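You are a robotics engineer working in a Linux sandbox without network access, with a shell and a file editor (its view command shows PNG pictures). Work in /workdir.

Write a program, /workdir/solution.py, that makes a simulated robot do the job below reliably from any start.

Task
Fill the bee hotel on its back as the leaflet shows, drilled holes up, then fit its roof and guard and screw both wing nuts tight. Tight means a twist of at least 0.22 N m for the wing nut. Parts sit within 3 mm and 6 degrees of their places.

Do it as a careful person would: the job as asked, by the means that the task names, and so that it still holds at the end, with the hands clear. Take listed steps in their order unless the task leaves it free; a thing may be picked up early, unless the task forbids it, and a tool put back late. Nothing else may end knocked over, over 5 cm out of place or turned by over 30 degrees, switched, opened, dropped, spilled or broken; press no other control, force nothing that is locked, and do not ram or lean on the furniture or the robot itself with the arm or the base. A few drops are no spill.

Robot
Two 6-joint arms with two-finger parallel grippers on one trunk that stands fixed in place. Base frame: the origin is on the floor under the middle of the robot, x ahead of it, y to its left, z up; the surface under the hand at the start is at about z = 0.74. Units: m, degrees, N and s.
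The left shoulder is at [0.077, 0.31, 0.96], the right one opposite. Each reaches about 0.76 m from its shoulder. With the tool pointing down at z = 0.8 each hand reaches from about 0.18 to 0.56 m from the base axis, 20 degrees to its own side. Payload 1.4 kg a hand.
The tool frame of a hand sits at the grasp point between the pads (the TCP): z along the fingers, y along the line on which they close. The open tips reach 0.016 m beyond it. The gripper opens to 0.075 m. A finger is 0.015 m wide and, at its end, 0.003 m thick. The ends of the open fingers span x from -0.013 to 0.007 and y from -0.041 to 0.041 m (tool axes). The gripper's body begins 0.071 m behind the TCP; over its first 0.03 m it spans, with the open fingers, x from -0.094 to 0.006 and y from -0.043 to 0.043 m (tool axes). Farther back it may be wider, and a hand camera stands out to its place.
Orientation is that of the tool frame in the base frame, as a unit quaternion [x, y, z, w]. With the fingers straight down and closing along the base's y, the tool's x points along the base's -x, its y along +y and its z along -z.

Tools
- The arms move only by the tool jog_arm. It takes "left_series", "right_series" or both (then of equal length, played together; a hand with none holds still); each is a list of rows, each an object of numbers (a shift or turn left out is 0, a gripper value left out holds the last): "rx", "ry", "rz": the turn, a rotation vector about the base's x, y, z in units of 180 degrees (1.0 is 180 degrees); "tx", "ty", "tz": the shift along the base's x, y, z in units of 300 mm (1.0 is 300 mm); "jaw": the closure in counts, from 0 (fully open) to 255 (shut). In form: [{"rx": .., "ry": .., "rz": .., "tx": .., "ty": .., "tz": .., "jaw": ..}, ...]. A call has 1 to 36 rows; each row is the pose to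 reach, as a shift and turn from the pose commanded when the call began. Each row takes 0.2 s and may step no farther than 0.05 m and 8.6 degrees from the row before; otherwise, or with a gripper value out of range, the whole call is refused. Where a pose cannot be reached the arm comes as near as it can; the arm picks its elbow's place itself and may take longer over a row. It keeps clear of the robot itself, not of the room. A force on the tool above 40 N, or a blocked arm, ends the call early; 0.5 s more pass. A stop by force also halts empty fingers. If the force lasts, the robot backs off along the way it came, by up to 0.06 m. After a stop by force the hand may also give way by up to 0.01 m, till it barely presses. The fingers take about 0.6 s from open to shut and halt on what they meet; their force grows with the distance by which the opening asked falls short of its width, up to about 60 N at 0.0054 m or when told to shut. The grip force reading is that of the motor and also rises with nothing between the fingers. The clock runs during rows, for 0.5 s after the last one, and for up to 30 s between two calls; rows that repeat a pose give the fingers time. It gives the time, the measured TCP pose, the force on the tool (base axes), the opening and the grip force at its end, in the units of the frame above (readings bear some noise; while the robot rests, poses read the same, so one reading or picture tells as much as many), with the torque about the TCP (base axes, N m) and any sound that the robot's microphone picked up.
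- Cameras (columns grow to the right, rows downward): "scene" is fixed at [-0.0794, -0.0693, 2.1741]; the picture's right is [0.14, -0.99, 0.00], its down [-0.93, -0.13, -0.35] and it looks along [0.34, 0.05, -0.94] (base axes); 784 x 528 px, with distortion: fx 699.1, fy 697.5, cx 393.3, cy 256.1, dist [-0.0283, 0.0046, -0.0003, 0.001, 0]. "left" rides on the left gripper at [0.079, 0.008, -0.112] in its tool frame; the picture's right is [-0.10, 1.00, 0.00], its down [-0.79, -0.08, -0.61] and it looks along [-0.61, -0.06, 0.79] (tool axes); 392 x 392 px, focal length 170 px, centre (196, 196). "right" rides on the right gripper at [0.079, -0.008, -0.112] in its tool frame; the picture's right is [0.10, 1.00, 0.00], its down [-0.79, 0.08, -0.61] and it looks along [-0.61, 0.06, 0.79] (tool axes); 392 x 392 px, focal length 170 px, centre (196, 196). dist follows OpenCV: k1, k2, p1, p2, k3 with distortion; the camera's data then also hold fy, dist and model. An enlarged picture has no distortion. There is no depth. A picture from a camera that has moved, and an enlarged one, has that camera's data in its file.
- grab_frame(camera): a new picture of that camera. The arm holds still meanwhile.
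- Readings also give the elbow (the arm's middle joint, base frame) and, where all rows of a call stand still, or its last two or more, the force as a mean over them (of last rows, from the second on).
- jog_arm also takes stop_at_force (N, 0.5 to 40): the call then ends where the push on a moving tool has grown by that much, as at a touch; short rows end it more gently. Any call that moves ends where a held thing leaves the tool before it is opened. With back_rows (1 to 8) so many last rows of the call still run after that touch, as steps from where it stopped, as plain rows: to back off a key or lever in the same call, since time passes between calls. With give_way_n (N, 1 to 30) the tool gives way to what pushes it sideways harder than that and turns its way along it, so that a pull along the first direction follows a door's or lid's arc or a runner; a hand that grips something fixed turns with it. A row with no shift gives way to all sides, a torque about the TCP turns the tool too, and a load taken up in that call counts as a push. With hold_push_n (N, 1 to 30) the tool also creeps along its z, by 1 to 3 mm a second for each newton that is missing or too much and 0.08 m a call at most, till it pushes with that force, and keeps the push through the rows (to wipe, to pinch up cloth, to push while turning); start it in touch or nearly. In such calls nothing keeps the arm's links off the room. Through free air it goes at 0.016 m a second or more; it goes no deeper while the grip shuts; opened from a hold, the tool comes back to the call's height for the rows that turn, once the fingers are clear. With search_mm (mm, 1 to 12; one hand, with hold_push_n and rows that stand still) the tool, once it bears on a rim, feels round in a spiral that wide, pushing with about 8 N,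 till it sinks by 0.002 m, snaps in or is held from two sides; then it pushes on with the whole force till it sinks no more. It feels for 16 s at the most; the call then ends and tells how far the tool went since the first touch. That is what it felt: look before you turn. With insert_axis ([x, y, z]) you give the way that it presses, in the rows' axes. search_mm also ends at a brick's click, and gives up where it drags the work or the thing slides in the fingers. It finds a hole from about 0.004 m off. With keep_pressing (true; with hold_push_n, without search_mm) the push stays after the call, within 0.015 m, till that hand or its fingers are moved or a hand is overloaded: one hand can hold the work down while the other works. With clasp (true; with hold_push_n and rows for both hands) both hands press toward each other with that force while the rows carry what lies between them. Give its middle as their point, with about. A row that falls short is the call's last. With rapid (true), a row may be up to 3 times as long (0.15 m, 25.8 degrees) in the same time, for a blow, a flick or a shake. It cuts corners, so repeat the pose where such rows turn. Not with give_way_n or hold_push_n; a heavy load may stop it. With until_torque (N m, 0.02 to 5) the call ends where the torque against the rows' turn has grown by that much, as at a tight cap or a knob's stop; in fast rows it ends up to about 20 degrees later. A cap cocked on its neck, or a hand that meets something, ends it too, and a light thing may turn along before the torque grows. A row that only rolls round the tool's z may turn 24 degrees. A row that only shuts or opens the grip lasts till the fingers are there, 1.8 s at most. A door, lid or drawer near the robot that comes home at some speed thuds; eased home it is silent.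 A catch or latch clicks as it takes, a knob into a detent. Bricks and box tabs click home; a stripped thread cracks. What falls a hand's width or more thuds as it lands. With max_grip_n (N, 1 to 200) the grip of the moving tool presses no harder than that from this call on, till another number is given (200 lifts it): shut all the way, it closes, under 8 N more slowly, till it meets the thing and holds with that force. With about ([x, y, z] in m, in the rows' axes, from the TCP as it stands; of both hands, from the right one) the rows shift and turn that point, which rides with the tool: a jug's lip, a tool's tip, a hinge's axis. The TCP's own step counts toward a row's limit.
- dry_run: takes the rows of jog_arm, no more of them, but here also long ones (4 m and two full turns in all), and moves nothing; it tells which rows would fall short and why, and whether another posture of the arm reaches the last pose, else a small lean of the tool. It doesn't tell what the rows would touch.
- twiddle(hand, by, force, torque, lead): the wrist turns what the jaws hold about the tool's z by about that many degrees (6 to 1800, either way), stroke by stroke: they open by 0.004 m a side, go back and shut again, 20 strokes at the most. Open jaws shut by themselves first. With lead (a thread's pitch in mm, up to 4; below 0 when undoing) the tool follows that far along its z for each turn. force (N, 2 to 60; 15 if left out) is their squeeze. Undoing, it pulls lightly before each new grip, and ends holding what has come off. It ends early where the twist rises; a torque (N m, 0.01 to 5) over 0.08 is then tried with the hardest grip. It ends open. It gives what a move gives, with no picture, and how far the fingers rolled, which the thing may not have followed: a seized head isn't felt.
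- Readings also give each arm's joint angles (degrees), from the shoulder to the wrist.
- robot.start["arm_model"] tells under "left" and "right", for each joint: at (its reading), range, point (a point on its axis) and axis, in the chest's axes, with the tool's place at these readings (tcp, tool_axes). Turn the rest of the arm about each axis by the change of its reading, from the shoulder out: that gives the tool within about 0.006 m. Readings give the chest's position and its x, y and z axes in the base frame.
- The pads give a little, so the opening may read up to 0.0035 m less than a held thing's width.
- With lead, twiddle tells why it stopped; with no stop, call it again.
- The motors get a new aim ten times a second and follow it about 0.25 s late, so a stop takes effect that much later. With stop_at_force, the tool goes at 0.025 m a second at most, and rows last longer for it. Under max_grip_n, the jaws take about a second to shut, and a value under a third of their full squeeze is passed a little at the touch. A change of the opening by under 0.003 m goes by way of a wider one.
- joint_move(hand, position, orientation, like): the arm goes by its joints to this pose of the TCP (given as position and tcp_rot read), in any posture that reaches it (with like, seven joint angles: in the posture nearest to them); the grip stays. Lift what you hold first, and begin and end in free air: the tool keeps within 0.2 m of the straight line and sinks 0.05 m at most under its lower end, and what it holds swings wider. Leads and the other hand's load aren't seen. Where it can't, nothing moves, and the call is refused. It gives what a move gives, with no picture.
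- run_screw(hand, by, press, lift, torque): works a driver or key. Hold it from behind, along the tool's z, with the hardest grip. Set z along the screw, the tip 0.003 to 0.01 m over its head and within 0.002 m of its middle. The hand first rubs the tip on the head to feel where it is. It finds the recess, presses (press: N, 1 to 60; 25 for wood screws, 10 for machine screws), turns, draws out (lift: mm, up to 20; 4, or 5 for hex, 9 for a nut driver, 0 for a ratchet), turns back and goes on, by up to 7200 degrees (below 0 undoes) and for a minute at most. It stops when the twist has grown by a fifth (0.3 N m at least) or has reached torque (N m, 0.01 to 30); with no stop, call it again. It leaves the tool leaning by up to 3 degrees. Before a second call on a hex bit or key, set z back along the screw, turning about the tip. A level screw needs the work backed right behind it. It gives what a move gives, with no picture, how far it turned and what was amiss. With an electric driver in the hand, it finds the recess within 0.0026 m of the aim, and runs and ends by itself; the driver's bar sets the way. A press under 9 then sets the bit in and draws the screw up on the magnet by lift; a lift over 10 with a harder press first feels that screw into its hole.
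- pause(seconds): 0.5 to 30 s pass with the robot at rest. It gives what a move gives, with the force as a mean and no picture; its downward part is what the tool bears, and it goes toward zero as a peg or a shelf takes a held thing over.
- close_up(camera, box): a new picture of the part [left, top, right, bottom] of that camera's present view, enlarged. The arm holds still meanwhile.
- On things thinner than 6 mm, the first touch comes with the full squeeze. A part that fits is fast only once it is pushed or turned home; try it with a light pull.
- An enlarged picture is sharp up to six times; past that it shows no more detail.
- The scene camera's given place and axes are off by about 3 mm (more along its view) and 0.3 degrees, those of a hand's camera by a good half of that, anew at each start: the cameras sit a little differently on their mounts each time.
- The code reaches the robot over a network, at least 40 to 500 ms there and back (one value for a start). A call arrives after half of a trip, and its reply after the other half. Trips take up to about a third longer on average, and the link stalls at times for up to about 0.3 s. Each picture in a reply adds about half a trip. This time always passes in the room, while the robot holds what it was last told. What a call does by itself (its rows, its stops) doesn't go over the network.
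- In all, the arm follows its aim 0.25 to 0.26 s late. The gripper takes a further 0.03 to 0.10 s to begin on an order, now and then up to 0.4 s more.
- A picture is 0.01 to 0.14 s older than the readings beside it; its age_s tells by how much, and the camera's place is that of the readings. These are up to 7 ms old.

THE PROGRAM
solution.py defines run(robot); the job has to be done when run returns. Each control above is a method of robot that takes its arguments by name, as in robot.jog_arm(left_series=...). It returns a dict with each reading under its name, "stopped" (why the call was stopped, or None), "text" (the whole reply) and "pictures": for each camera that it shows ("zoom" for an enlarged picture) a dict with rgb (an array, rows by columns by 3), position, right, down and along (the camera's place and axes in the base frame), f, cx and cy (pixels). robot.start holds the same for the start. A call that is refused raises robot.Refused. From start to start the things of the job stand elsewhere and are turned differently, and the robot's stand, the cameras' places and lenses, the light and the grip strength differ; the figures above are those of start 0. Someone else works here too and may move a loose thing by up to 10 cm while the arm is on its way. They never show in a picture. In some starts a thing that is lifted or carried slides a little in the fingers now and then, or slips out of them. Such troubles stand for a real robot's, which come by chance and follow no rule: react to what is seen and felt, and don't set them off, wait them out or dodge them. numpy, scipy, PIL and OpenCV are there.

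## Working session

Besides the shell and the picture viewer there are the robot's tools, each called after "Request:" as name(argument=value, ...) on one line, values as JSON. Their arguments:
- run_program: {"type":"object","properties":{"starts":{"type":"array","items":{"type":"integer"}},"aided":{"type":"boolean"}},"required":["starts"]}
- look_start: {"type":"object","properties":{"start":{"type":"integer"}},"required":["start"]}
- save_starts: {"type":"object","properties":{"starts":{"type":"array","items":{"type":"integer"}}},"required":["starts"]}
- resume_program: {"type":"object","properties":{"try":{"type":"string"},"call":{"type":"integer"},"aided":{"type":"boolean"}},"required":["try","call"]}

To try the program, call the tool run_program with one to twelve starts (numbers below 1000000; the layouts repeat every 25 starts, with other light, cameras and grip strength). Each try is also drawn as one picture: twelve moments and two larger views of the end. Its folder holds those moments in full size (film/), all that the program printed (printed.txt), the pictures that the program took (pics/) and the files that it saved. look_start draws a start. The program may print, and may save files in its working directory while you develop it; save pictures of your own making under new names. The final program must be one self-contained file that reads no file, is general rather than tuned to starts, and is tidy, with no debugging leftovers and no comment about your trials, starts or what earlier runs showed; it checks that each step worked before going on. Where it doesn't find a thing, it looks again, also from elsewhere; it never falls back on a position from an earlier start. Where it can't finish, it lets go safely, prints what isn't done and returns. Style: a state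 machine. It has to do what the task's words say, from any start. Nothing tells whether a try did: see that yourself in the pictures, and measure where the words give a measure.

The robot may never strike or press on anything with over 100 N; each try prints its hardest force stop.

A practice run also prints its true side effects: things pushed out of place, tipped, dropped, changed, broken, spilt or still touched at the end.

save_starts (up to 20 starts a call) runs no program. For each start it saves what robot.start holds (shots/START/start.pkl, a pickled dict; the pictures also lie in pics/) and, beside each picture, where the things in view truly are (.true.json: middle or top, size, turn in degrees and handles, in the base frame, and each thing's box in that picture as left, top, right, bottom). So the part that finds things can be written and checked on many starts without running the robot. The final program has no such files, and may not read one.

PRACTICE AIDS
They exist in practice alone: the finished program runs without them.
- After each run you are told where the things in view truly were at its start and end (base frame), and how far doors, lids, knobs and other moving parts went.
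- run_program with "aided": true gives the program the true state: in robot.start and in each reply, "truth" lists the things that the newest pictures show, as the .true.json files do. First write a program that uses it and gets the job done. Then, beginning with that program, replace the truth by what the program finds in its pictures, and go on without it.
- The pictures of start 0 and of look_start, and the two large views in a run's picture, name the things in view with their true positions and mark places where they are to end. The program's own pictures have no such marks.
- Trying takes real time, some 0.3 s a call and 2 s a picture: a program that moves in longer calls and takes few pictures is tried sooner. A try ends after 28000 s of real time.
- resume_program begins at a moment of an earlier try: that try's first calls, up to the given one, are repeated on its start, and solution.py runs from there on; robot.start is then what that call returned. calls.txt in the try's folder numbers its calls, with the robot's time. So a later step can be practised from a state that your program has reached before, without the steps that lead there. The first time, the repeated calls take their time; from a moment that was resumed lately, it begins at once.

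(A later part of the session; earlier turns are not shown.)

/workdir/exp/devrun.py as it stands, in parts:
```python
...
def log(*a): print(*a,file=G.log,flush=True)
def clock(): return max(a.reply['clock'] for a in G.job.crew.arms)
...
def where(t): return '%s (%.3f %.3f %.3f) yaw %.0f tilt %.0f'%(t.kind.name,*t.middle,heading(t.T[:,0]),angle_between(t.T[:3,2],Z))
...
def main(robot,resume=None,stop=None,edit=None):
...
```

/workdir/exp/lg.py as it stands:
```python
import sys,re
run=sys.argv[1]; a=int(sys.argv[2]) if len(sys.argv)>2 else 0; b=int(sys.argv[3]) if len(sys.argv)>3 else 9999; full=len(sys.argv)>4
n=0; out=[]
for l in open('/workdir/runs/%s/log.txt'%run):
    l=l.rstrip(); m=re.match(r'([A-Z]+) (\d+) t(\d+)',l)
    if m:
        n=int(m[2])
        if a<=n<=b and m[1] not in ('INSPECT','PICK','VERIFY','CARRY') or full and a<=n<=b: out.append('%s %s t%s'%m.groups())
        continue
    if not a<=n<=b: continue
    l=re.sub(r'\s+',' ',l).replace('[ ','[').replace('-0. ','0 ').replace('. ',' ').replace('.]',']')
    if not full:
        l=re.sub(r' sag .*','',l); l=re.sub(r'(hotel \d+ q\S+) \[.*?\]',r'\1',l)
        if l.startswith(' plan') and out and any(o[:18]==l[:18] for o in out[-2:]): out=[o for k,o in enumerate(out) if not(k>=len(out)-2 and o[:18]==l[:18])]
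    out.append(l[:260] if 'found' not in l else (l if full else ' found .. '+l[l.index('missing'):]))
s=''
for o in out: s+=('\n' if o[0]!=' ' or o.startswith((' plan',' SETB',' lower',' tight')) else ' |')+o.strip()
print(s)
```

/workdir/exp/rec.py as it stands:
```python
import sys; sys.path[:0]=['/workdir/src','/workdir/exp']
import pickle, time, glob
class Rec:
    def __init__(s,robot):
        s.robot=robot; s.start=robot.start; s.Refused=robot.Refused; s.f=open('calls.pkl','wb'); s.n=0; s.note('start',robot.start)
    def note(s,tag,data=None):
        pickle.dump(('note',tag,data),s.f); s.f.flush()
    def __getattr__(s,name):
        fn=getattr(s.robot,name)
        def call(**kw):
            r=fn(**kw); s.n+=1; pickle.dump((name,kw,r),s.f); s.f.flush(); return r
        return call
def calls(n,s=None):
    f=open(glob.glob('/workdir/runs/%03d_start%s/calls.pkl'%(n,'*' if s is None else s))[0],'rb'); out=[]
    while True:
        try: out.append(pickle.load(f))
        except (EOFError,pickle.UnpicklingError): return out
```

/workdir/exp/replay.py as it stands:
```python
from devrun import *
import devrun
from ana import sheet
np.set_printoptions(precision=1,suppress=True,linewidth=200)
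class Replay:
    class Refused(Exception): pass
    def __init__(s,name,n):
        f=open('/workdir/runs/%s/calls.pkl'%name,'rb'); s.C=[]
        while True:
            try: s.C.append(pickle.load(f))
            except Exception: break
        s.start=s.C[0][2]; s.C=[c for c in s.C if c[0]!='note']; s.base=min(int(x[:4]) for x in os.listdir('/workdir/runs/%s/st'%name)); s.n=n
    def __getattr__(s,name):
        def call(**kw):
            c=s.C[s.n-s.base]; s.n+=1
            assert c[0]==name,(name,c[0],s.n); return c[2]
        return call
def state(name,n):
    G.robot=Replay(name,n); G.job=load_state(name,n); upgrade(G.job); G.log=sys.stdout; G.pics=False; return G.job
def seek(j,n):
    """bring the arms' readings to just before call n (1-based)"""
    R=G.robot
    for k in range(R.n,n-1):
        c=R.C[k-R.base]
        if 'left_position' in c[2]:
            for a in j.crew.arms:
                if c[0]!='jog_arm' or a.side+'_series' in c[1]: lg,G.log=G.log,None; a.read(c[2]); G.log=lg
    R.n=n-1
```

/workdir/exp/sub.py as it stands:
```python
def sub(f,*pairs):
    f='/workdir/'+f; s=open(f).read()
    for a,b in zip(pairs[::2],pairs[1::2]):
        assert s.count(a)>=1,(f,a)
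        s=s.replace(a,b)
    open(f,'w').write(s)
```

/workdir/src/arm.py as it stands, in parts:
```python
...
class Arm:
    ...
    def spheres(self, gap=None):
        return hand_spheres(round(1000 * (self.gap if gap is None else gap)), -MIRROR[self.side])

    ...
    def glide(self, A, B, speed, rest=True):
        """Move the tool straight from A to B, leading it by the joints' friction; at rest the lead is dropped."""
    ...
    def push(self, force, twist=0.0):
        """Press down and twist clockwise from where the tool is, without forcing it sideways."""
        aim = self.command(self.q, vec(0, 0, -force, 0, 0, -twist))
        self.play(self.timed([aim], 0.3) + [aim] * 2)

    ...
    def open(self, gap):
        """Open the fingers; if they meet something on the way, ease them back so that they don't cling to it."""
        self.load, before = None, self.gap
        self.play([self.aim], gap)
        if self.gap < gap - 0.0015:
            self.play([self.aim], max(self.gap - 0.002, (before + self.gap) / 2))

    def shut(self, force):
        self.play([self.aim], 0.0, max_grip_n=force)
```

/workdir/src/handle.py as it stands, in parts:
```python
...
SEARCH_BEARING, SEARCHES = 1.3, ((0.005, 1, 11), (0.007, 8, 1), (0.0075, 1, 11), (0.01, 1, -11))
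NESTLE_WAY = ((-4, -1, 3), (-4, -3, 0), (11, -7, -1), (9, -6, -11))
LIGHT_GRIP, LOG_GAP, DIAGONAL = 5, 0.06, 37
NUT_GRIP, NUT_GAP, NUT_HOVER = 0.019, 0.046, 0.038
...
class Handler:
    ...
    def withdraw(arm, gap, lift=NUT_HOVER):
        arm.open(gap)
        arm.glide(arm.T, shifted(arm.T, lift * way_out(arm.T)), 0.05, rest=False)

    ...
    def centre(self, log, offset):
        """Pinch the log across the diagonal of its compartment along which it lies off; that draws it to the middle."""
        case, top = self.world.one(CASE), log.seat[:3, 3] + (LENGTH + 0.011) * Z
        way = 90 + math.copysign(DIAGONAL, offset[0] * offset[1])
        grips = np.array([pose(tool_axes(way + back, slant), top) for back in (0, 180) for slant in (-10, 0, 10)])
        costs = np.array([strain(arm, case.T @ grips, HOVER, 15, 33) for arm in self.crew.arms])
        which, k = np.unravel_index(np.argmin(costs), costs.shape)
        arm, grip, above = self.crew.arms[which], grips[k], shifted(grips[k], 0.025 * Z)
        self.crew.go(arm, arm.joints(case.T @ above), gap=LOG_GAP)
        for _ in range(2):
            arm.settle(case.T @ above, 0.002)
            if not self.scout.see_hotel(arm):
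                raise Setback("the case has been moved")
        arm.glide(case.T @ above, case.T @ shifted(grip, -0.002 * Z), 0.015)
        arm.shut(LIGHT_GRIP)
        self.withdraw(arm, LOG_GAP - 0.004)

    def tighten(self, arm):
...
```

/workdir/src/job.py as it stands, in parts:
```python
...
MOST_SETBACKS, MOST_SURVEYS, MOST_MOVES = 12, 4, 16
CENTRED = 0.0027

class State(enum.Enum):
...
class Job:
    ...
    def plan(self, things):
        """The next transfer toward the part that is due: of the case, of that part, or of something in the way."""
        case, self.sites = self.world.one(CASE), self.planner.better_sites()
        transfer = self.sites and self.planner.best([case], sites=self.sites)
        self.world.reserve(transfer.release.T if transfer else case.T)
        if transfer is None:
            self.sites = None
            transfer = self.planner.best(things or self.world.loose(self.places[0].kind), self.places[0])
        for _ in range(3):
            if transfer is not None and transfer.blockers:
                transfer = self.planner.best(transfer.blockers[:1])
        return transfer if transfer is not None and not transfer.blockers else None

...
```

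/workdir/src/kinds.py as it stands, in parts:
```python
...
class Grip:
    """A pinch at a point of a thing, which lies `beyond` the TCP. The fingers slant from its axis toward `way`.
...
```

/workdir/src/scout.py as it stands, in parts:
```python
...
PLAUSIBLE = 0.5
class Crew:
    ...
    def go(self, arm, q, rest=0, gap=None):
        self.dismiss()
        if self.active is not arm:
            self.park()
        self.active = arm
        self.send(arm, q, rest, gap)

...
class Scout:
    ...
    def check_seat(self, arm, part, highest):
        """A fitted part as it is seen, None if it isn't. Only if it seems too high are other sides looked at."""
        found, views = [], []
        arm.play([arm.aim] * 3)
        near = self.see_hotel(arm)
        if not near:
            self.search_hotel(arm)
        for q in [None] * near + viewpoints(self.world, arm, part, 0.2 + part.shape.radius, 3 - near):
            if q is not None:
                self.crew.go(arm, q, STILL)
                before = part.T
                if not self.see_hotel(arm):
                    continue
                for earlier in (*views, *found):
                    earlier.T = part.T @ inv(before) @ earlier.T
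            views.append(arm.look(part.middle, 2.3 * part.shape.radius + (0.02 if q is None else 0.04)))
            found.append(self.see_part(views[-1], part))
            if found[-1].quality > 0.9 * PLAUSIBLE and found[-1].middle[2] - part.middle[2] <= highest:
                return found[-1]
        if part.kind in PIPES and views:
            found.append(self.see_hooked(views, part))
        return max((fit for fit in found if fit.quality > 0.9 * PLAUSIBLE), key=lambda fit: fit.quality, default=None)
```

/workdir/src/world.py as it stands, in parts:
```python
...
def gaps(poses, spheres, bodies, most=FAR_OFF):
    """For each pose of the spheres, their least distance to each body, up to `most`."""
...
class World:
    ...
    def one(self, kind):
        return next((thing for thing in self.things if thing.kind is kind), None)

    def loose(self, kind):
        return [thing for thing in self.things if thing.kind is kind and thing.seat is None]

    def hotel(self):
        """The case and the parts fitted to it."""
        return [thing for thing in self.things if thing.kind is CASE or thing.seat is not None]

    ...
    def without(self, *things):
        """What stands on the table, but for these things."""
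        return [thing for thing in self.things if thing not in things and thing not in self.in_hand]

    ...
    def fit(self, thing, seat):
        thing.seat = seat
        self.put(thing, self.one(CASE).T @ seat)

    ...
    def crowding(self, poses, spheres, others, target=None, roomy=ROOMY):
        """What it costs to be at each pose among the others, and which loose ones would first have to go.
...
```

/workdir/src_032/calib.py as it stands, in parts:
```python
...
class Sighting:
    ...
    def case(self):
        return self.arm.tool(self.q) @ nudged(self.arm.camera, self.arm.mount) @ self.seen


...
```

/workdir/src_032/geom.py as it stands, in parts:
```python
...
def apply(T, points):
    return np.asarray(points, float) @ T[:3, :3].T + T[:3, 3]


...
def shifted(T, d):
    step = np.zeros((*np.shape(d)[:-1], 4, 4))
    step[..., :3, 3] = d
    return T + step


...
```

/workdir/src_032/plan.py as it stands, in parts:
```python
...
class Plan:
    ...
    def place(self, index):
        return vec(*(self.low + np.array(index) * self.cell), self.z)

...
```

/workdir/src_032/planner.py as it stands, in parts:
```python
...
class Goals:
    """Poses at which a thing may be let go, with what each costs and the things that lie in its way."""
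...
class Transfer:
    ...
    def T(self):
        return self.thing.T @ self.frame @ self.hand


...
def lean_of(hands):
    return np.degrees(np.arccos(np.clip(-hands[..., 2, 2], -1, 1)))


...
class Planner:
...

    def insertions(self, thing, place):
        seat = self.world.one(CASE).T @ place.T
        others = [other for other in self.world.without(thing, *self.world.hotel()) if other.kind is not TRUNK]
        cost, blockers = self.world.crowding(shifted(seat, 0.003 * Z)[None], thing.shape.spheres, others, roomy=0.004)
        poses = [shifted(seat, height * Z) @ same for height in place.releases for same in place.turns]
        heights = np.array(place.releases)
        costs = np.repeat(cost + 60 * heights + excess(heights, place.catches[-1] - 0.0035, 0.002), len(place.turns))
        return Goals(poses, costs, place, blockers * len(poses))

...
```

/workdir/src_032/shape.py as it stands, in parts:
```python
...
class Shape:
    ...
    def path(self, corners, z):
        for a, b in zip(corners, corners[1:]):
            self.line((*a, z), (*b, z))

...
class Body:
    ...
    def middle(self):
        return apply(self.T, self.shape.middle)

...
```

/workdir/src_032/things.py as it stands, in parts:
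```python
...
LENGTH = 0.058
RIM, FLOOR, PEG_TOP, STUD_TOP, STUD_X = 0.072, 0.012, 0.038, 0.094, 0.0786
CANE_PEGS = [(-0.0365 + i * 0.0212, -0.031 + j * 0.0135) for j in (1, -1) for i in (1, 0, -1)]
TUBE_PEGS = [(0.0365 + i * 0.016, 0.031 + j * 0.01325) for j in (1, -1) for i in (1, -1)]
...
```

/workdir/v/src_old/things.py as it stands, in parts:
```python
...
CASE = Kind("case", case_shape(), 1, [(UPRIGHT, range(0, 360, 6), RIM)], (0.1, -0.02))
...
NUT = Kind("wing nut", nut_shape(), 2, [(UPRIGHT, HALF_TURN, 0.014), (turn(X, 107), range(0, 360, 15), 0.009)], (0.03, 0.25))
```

```bash
cd /workdir; python exp/lg.py 033_start70 280 375 | cut -c1-600; cat exp/cl.py | head -20; python exp/cl.py 033_start67 383 386 | cut -c1-260;  python exp/cl.py 033_start67 396 399 | cut -c1-260
```

```text
SEARCH 280 t487 |found .. missing {} 0s
CHOOSE 288 t501 |again 292 q0.91 2 [0.5 0.1 0.3 -0.1 -0.2 0 ]
plan l bamboo cane (0.473 0.159 0.764) yaw 0 tilt 0 r0.44 lean 0 skew 0 gap 40 -> place lean 1 cost 1.5 0.4s |glance 295 q0.67 [-0.2 -0.8 0.6 -0.1 0 0 ] |grasp 298 [0.7 0 0.7 0 0 0 ] gap 15.8 of 18.0 |side q0.87 [2.1 4.9 -2.2 0.6 -0.4 0.3] across 0.81 |hotel 300 q0.84 both q0.83 [1.1 -1.7 -2.3 0.3 -0.4 0 ] SLID foot [1.1 -4.3 93.1] |hotel 306 q0.83 load q0.83 [-0.1 0.1 0.3 -0.1 0 0 ] foot [0.7 0.6 71.5]
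lower 312 goal 19 ok (-0.9 -0.3 52) (-1.7 -0.9 30) (-1.2 -0.4 29) w(-1.1 -0.4 26) (-0.7 0.4 19) |hotel 317 q0.88 |part 318 q0.74 [1.2 -0.2 12.5 0.3 2 0 ] |hotel 320 q0.84 |part 321 q0.49 [-0.2 0 0.1 -0.1 -0.4 0 ]
CHOOSE 321 t562 |again 325 q0.95 2 [-0.2 3.6 -0.4 0.1 0 -0.2]
plan l nesting tube (0.498 0.286 0.776) yaw -0 tilt 0 r0.44 lean 0 skew 0 gap 46 -> place lean 0 cost 1.7 0.3s |glance 328 q0.78 [-0.5 -0.7 -1.8 0.2 0 0 ] |grasp 331 [0.1 1.4 1.3 -0.3 0.1 0.1] gap 22.1 of 24.0 |side q0.92 [-2.1 4.2 -3 0.8 -0.3 0.3] across 0.79 |hotel 333 q0.88 both q0.80 [0.3 -1.6 -0.7 0.2 0.1 0 ] foot [1 -7.3 89.5] |hotel 339 q0.89 load q0.81 [-0.2 -0.1 0.5 0 0.1 0 ] foot [1 1.1 70.7] |INJECT hooked |hotel 347 q0.87 |part 348 q0.29 [0.4 0.4 15.8 -0.6 -1 0 ] |hotel 350 q0.84 |part 351 q0.30 [0.7 0 9.6 -0.4 -0.7 0 ] |hotel 353 q0.88 |part 354 q0.24 [-0.5 0.3 9.4 0.3 0.2 0 ] |ho
CHOOSE 354 t614 |again 359 q0.98 2 [-0.7 4.8 -0.5 0 0 3.1]
plan r nesting tube (0.343 -0.015 0.801) yaw 5 tilt 24 r0.40 lean 24 skew 0 gap 35 -> place lean 1 cost 3.1 1.0s |glance 362 q0.84 [-1.2 0.3 -1.9 -0.1 -0.3 -0.2] |grasp 365 [-2.4 0.2 -0.7 0 0.2 0.1] gap 21.7 of 24.0 |side q0.93 [3.7 -1.4 -2.1 0 -0.5 -0.1] across 0.81 |hotel 367 q0.89 both q0.80 [-0.1 -0.2 1.5 1.7 0.9 -0.1] SLID foot [3 3.9 93.8] |hotel 373 q0.88 load q0.80 [0 0 0.1 0 0.1 0 ] foot [0.6 -0.9 70.7]
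lower 378 goal 19 ok (0.8 -0.7 53) (1.0 -0.7 31) (-0.2 0.9 20) (-0.2 0.8 15)
import sys,pickle,numpy as np,os
np.set_printoptions(precision=1,suppress=True,linewidth=220)
name=sys.argv[1]; a,b=int(sys.argv[2]),int(sys.argv[3]); f=open('/workdir/runs/%s/calls.pkl'%name,'rb'); n=min(int(x[:4]) for x in os.listdir('/workdir/runs/%s/st'%name))
while n<b:
    c=pickle.load(f)
    if c[0]=='note': continue
    n+=1
    if n>=a and 'clock' in c[2] and 'left_position' in c[2]:
        s='left' if 'left_series' in c[1] else 'right' if 'right_series' in c[1] else None
        if s is None: print(n,c[0],c[2]['clock']); continue
        r=c[2]; rows=c[1][s+'_series']; l=rows[-1]
        print(n,s[0],'t%.1f'%r['clock'],len(rows),'cmd',np.array([l['tx'],l['ty'],l['tz']])*300,np.array([l['rx'],l['ry'],l['rz']])*180,l.get('jaw',''),'p',np.array(r[s+'_position'])*1000,'q',np.array(r[s+'_joint angles'])[[0,1,3,4,5,6]],'F',np.array(r[s+'_ft_force']),'gap %.1f'%(r[s+'_finger_gap']*1e3),r['stopped'] or '')
383 r t762.0 13 cmd [  0.2   1.7 -26.8] [0.1 0.  0.1]  p [438.1  32.  823.4] q [ 46.2  56.3  57.2  64.7  89.8 -97.7] F [-3.3 -1.4 -0.2] gap 59.6 
384 r t763.8 1 cmd [0. 0. 0.] [0. 0. 0.] 255 p [439.1  31.8 824.3] q [ 46.1  56.4  56.9  64.9  89.9 -97.7] F [-1.5 -0.6  1.1] gap 49.2 
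385 r t764.7 1 cmd [0. 0. 0.] [0. 0. 0.] 65 p [438.8  32.4 824.6] q [ 46.2  56.3  56.9  64.9  89.8 -97.7] F [ 0.1 -0.1  0.2] gap 56.4 
386 r t766.6 6 cmd [ 1.8 -0.2 44.5] [ 0.4 -0.5 -0.2]  p [440.7  32.5 862.8] q [ 46.   55.4  50.   72.7  89.8 -97.8] F [-0.5  0.6 -0.3] gap 56.4 
396 l t792.3 13 cmd [ -0.3   0.  -27.3] [-0.   0.  -0.1]  p [440.2  33.4 824.3] q [  40.1   48.6   71.1   61.8   89.2 -100.8] F [-0.9  0.7  1. ] gap 59.2 
397 l t796.9 1 cmd [0. 0. 0.] [0. 0. 0.] 255 p [438.8  35.  824.5] q [  40.2   48.4   71.5   61.8   89.5 -100.7] F [ 0.7 -0.8  2.1] gap 0.1 
398 l t798.2 1 cmd [0. 0. 0.] [0. 0. 0.] 65 p [440.1  34.6 824.6] q [  40.    48.4   71.5   61.7   89.3 -100.9] F [ 2.1 -2.7  1.7] gap 55.6 
399 l t800.2 6 cmd [ 0.  -0.7 48.8] [-0.4 -0.8  0. ]  p [439.6  33.4 862.2] q [  40.2   46.4   66.3   68.9   89.5 -100.8] F [ 0.8  0.4 -0.2] gap 55.6 
```

```bash
cd /workdir/exp; cat > t68.py <<'E'
from replay import *
import planner as PL
for name,n in (('033_start131',284),('033_start135',246),('033_start70',255)):
    j=state(name,n); t=j.thing; c=j.world.one(CASE).T
    print(name,where(t),'ends',apply(inv(c)@t.T,[[0,0,0],[0,0,LENGTH]])*1000)
    for depths in ((.004,.008,.018),(.029,),(.024,)):
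      for gap in (.029,.024):
        best=(-9,)
        for d in depths:
          for beyond in (.008,.011,.013):
            H=np.array([t.T@s@Grip(.018,(0,0,LENGTH-d),0,sl,beyond).T for s in CANE.symmetries for sl in range(-90,91,10)])
            H=H[lean_of(H)<45]
            r=gaps(H,j.crew.arms[0].spheres(gap),j.world.without(t),.01).min(1)
            k=r.argmax(); best=max(best,(r[k]*1000,d,beyond,lean_of(H[k])))
        print('  ',depths,gap,np.round(best,3))
E
timeout 500 python t68.py 2>&1 | tail -30; cd ..; python - <<'E'
import glob,re,collections
import numpy as np
Q=collections.defaultdict(list)
for p in glob.glob('/workdir/runs/03[12]_start*/log.txt'):
    k=None;first=False
    for l in open(p):
        m=re.match(r'VERIFY .*#(\d+)',l)
        if m: k=int(m[1]); first=True
        elif re.match('[A-Z]',l): k=None
        m=re.match(r'    part \d+ q(\S+) \[(.*)\]',l)
        if m and k is not None and first:
            first=False; v=[float(x) for x in m[2].split()]
            g='div' if k<2 else 'cane' if k<8 else 'tube' if k<12 else 'block' if k<14 else {14:'log',15:'roof',16:'guard'}.get(k,'nut')
            Q[g].append((float(m[1]),v[2]))
for g,v in Q.items():
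    v=np.array(v); s=v[v[:,1]<=3]; print(g,len(v),'seated q pct',np.percentile(s[:,0],[0,5,10,25,50]).round(2),'raised',[tuple(x) for x in v[v[:,1]>3].tolist()])
E
```

```text
033_start131 bamboo cane (0.426 -0.055 0.794) yaw 8 tilt 54 ends [[-16.2 -16.7  34.8]
 [-62.8 -12.1  69. ]]
   (0.004, 0.008, 0.018) 0.029 [-1.5  0.   0.  23.5]
   (0.004, 0.008, 0.018) 0.024 [-1.5  0.   0.  35.6]
   (0.029,) 0.029 [-4.1  0.   0.  39.5]
   (0.029,) 0.024 [-2.7  0.   0.  36. ]
   (0.024,) 0.029 [-3.7  0.   0.  44. ]
   (0.024,) 0.024 [-2.9  0.   0.  44. ]
033_start135 bamboo cane (0.404 -0.051 0.794) yaw -13 tilt 50 ends [[-15.6 -17.4  34.4]
 [-60.1 -15.3  71.6]]
   (0.004, 0.008, 0.018) 0.029 [ 1.4  0.   0.  26.9]
   (0.004, 0.008, 0.018) 0.024 [ 0.9  0.   0.  23.3]
   (0.029,) 0.029 [-2.2  0.   0.  34.3]
   (0.029,) 0.024 [-0.8  0.   0.  34.3]
   (0.024,) 0.029 [-2.9  0.   0.  43.7]
   (0.024,) 0.024 [-1.3  0.   0.  34.3]
033_start70 bamboo cane (0.275 0.061 0.792) yaw 9 tilt 42 ends [[-16.8 -19.6  28.7]
 [-48.5 -41.4  72.1]]
   (0.004, 0.008, 0.018) 0.029 [ 4.9  0.   0.  20.4]
   (0.004, 0.008, 0.018) 0.024 [ 6.5  0.   0.  13.6]
   (0.029,) 0.029 [ 3.6  0.   0.  11.9]
   (0.029,) 0.024 [ 4.6  0.   0.  11.9]
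   (0.024,) 0.029 [ 4.1  0.   0.  22.5]
   (0.024,) 0.024 [ 5.8  0.   0.  22.5]
div 42 seated q pct [0.78 0.81 0.83 0.88 0.94] raised [(0.88, 4.0), (0.87, 3.6), (0.91, 6.8), (0.91, 6.1), (0.86, 11.8), (0.89, 6.9), (0.9, 3.9), (0.84, 14.9), (0.93, 6.6)]
cane 126 seated q pct [0.49 0.8  0.81 0.86 0.9 ] raised []
tube 77 seated q pct [0.2  0.66 0.68 0.74 0.76] raised [(0.17, 9.6)]
block 36 seated q pct [0.72 0.79 0.87 0.92 0.95] raised [(0.86, 3.2), (0.96, 4.0), (0.88, 3.4)]
log 18 seated q pct [0.6  0.62 0.63 0.69 0.75] raised [(0.43, 11.1)]
roof 17 seated q pct [0.76 0.76 0.77 0.8  0.84] raised []
guard 17 seated q pct [0.74 0.79 0.81 0.83 0.86] raised []
nut 16 seated q pct [0.42 0.46 0.52 0.56 0.61] raised []
```

```bash
cd /workdir/exp; python - <<'E'
from sub import sub
sub('src/things.py','for j in (1, -1) for i in (1, 0, -1)]','for i in (0, 1, -1) for j in (1, -1)]')
sub('src/scout.py',
'''        """A fitted part as it is seen, None if it isn't. Only if it seems too high are other sides looked at."""
        found, views = [], []
''','''        """A fitted part as it is seen, None if it isn't. Other sides are looked at unless it is plainly down."""
        def down(fit):
            return fit.middle[2] - part.middle[2] <= highest

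        found, views, least = [], [], 0.9 * PLAUSIBLE
''',
'''            if found[-1].quality > 0.9 * PLAUSIBLE and found[-1].middle[2] - part.middle[2] <= highest:
''','''            if found[-1].quality > (least if part.kind is NUT else 0.6) and down(found[-1]):
''',
'''        return max((fit for fit in found if fit.quality > 0.9 * PLAUSIBLE), key=lambda fit: fit.quality, default=None)''',
'''        found = [fit for fit in found if fit.quality > least]
        return max(found, key=lambda fit: fit.quality + 0.1 * down(fit), default=None)''')
sub('src/planner.py',
'''    def insertions(self, thing, place):
        seat = self.world.one(CASE).T @ place.T
        others = [other for other in self.world.without(thing, *self.world.hotel()) if other.kind is not TRUNK]
        cost, blockers = self.world.crowding(shifted(seat, 0.003 * Z)[None], thing.shape.spheres, others, roomy=0.004)
''','''    def vacancy(self, place, *but):
        """What the room costs a part in its place, and the loose things that would first have to go."""
        seat = shifted(self.world.one(CASE).T @ place.T, 0.003 * Z)
        others = [other for other in self.world.without(*but, *self.world.hotel()) if other.kind is not TRUNK]
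        cost, blockers = self.world.crowding(seat[None], place.kind.shape.spheres, others, roomy=0.004)
        return cost[0], [other for other in blockers[0] if other.kind not in FIXED]

    def insertions(self, thing, place):
        seat, (cost, blockers) = self.world.one(CASE).T @ place.T, self.vacancy(place, thing)
''','''        return Goals(poses, costs, place, blockers * len(poses))''','''        return Goals(poses, costs, place, [blockers] * len(poses))''')
sub('src/job.py',
'''            self.sites = None
            transfer = self.planner.best(things or self.world.loose(self.places[0].kind), self.places[0])
''','''            self.sites, place = None, self.places[0]
            things = things or self.planner.vacancy(place)[1][:1] or self.world.loose(place.kind)
            transfer = self.planner.best(things, place if all(thing.kind is place.kind for thing in things) else None)
''','CENTRED = 0.0027','CENTRED = 0.0028')
sub('src/handle.py','''(LENGTH + 0.011) * Z''','''(LENGTH + 0.004) * Z''','LOG_GAP, DIAGONAL = 5, 0.06, 37','LOG_GAP, DIAGONAL = 5, 0.061, 37',
'shifted(grips[k], 0.025 * Z)','shifted(grips[k], 0.03 * Z)',
'''        arm.glide(case.T @ above, case.T @ shifted(grip, -0.002 * Z), 0.015)
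        arm.shut(LIGHT_GRIP)
        self.withdraw(arm, LOG_GAP - 0.004)
''','''        arm.glide(case.T @ above, case.T @ grip, 0.015, rest=False)
        arm.shut(LIGHT_GRIP)
        arm.push(0)
        self.withdraw(arm, 0.055)
''','NESTLE_WAY = ((-4, -1, 3), (-4, -3, 0)','NESTLE_WAY = ((-5, -1, 3), (-5, -3, 0)')
E
cat > t69.py <<'E'
from replay import *
for name,n in (('033_start131',284),('033_start70',255),('033_start134',338),('032_start38',740)):
    n=max(int(x[:4]) for x in os.listdir('/workdir/runs/%s/st'%name) if int(x[:4])<=n)
    j=state(name,n); j.state=State.INSPECT; print(name,n,j.places[0].kind.name,[where(t) for t in j.planner.vacancy(j.places[0])[1]]); j.plan(None)
E
timeout 300 python t69.py; grep -n "CANE_PEGS" ../src/*.py | cut -c1-120
```

```text
033_start131 284 bamboo cane ['bamboo cane (0.426 -0.055 0.794) yaw 8 tilt 54']
    plan r bamboo cane (0.426 -0.055 0.794) yaw 8 tilt 54 r0.44 lean 24 skew 0 gap 40 -> place lean 30 cost 13.6 3.5s
033_start70 255 bamboo cane ['bamboo cane (0.275 0.061 0.792) yaw 9 tilt 42']
    plan l bamboo cane (0.275 0.061 0.792) yaw 9 tilt 42 r0.32 lean 27 skew 0 gap 29 -> place lean 15 cost 6.8 2.3s
033_start134 338 roof ['bamboo cane (0.316 -0.148 0.769) yaw 0 tilt 0']
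    plan r bamboo cane (0.316 -0.148 0.769) yaw 0 tilt 0 r0.30 lean 10 skew 0 gap 40 -> spot (0.31 -0.54) yaw -45 tilt 0 lean 10 cost 9.2 0.2s
032_start38 736 roof ['guard (0.416 -0.199 0.767) yaw 18 tilt 4']
    plan r guard (0.416 -0.199 0.767) yaw 18 tilt 4 r0.37 lean 4 skew 0 gap 33 -> spot (0.40 -0.29) yaw 0 tilt 0 lean 0 cost 18.2 0.3s
../src/kinds.py:117:          *(Place(CANE, (*peg, FLOOR), 0.0023, [RIM, PEG_TOP]) for peg in CANE_PEGS),
../src/things.py:6:CANE_PEGS = [(-0.0365 + i * 0.0212, -0.031 + j * 0.0135) for i in (0, 1, -1) for j in (1, -1)]
../src/things.py:31:    for pegs, radius in ((CANE_PEGS, 0.0047), (TUBE_PEGS, 0.0082)):
```

```bash
cd /workdir; cat > solution.py <<'E'
import sys; sys.path[:0]=['/workdir/exp']
from devrun import *
def run(robot): main(robot, stop=lambda j:clock()>3800)
E
cp -r src src_034
df -h /workdir | tail -1; du -sh runs
```

```text
/dev/vda        252G   18G   64G  22% /
16G	runs
```

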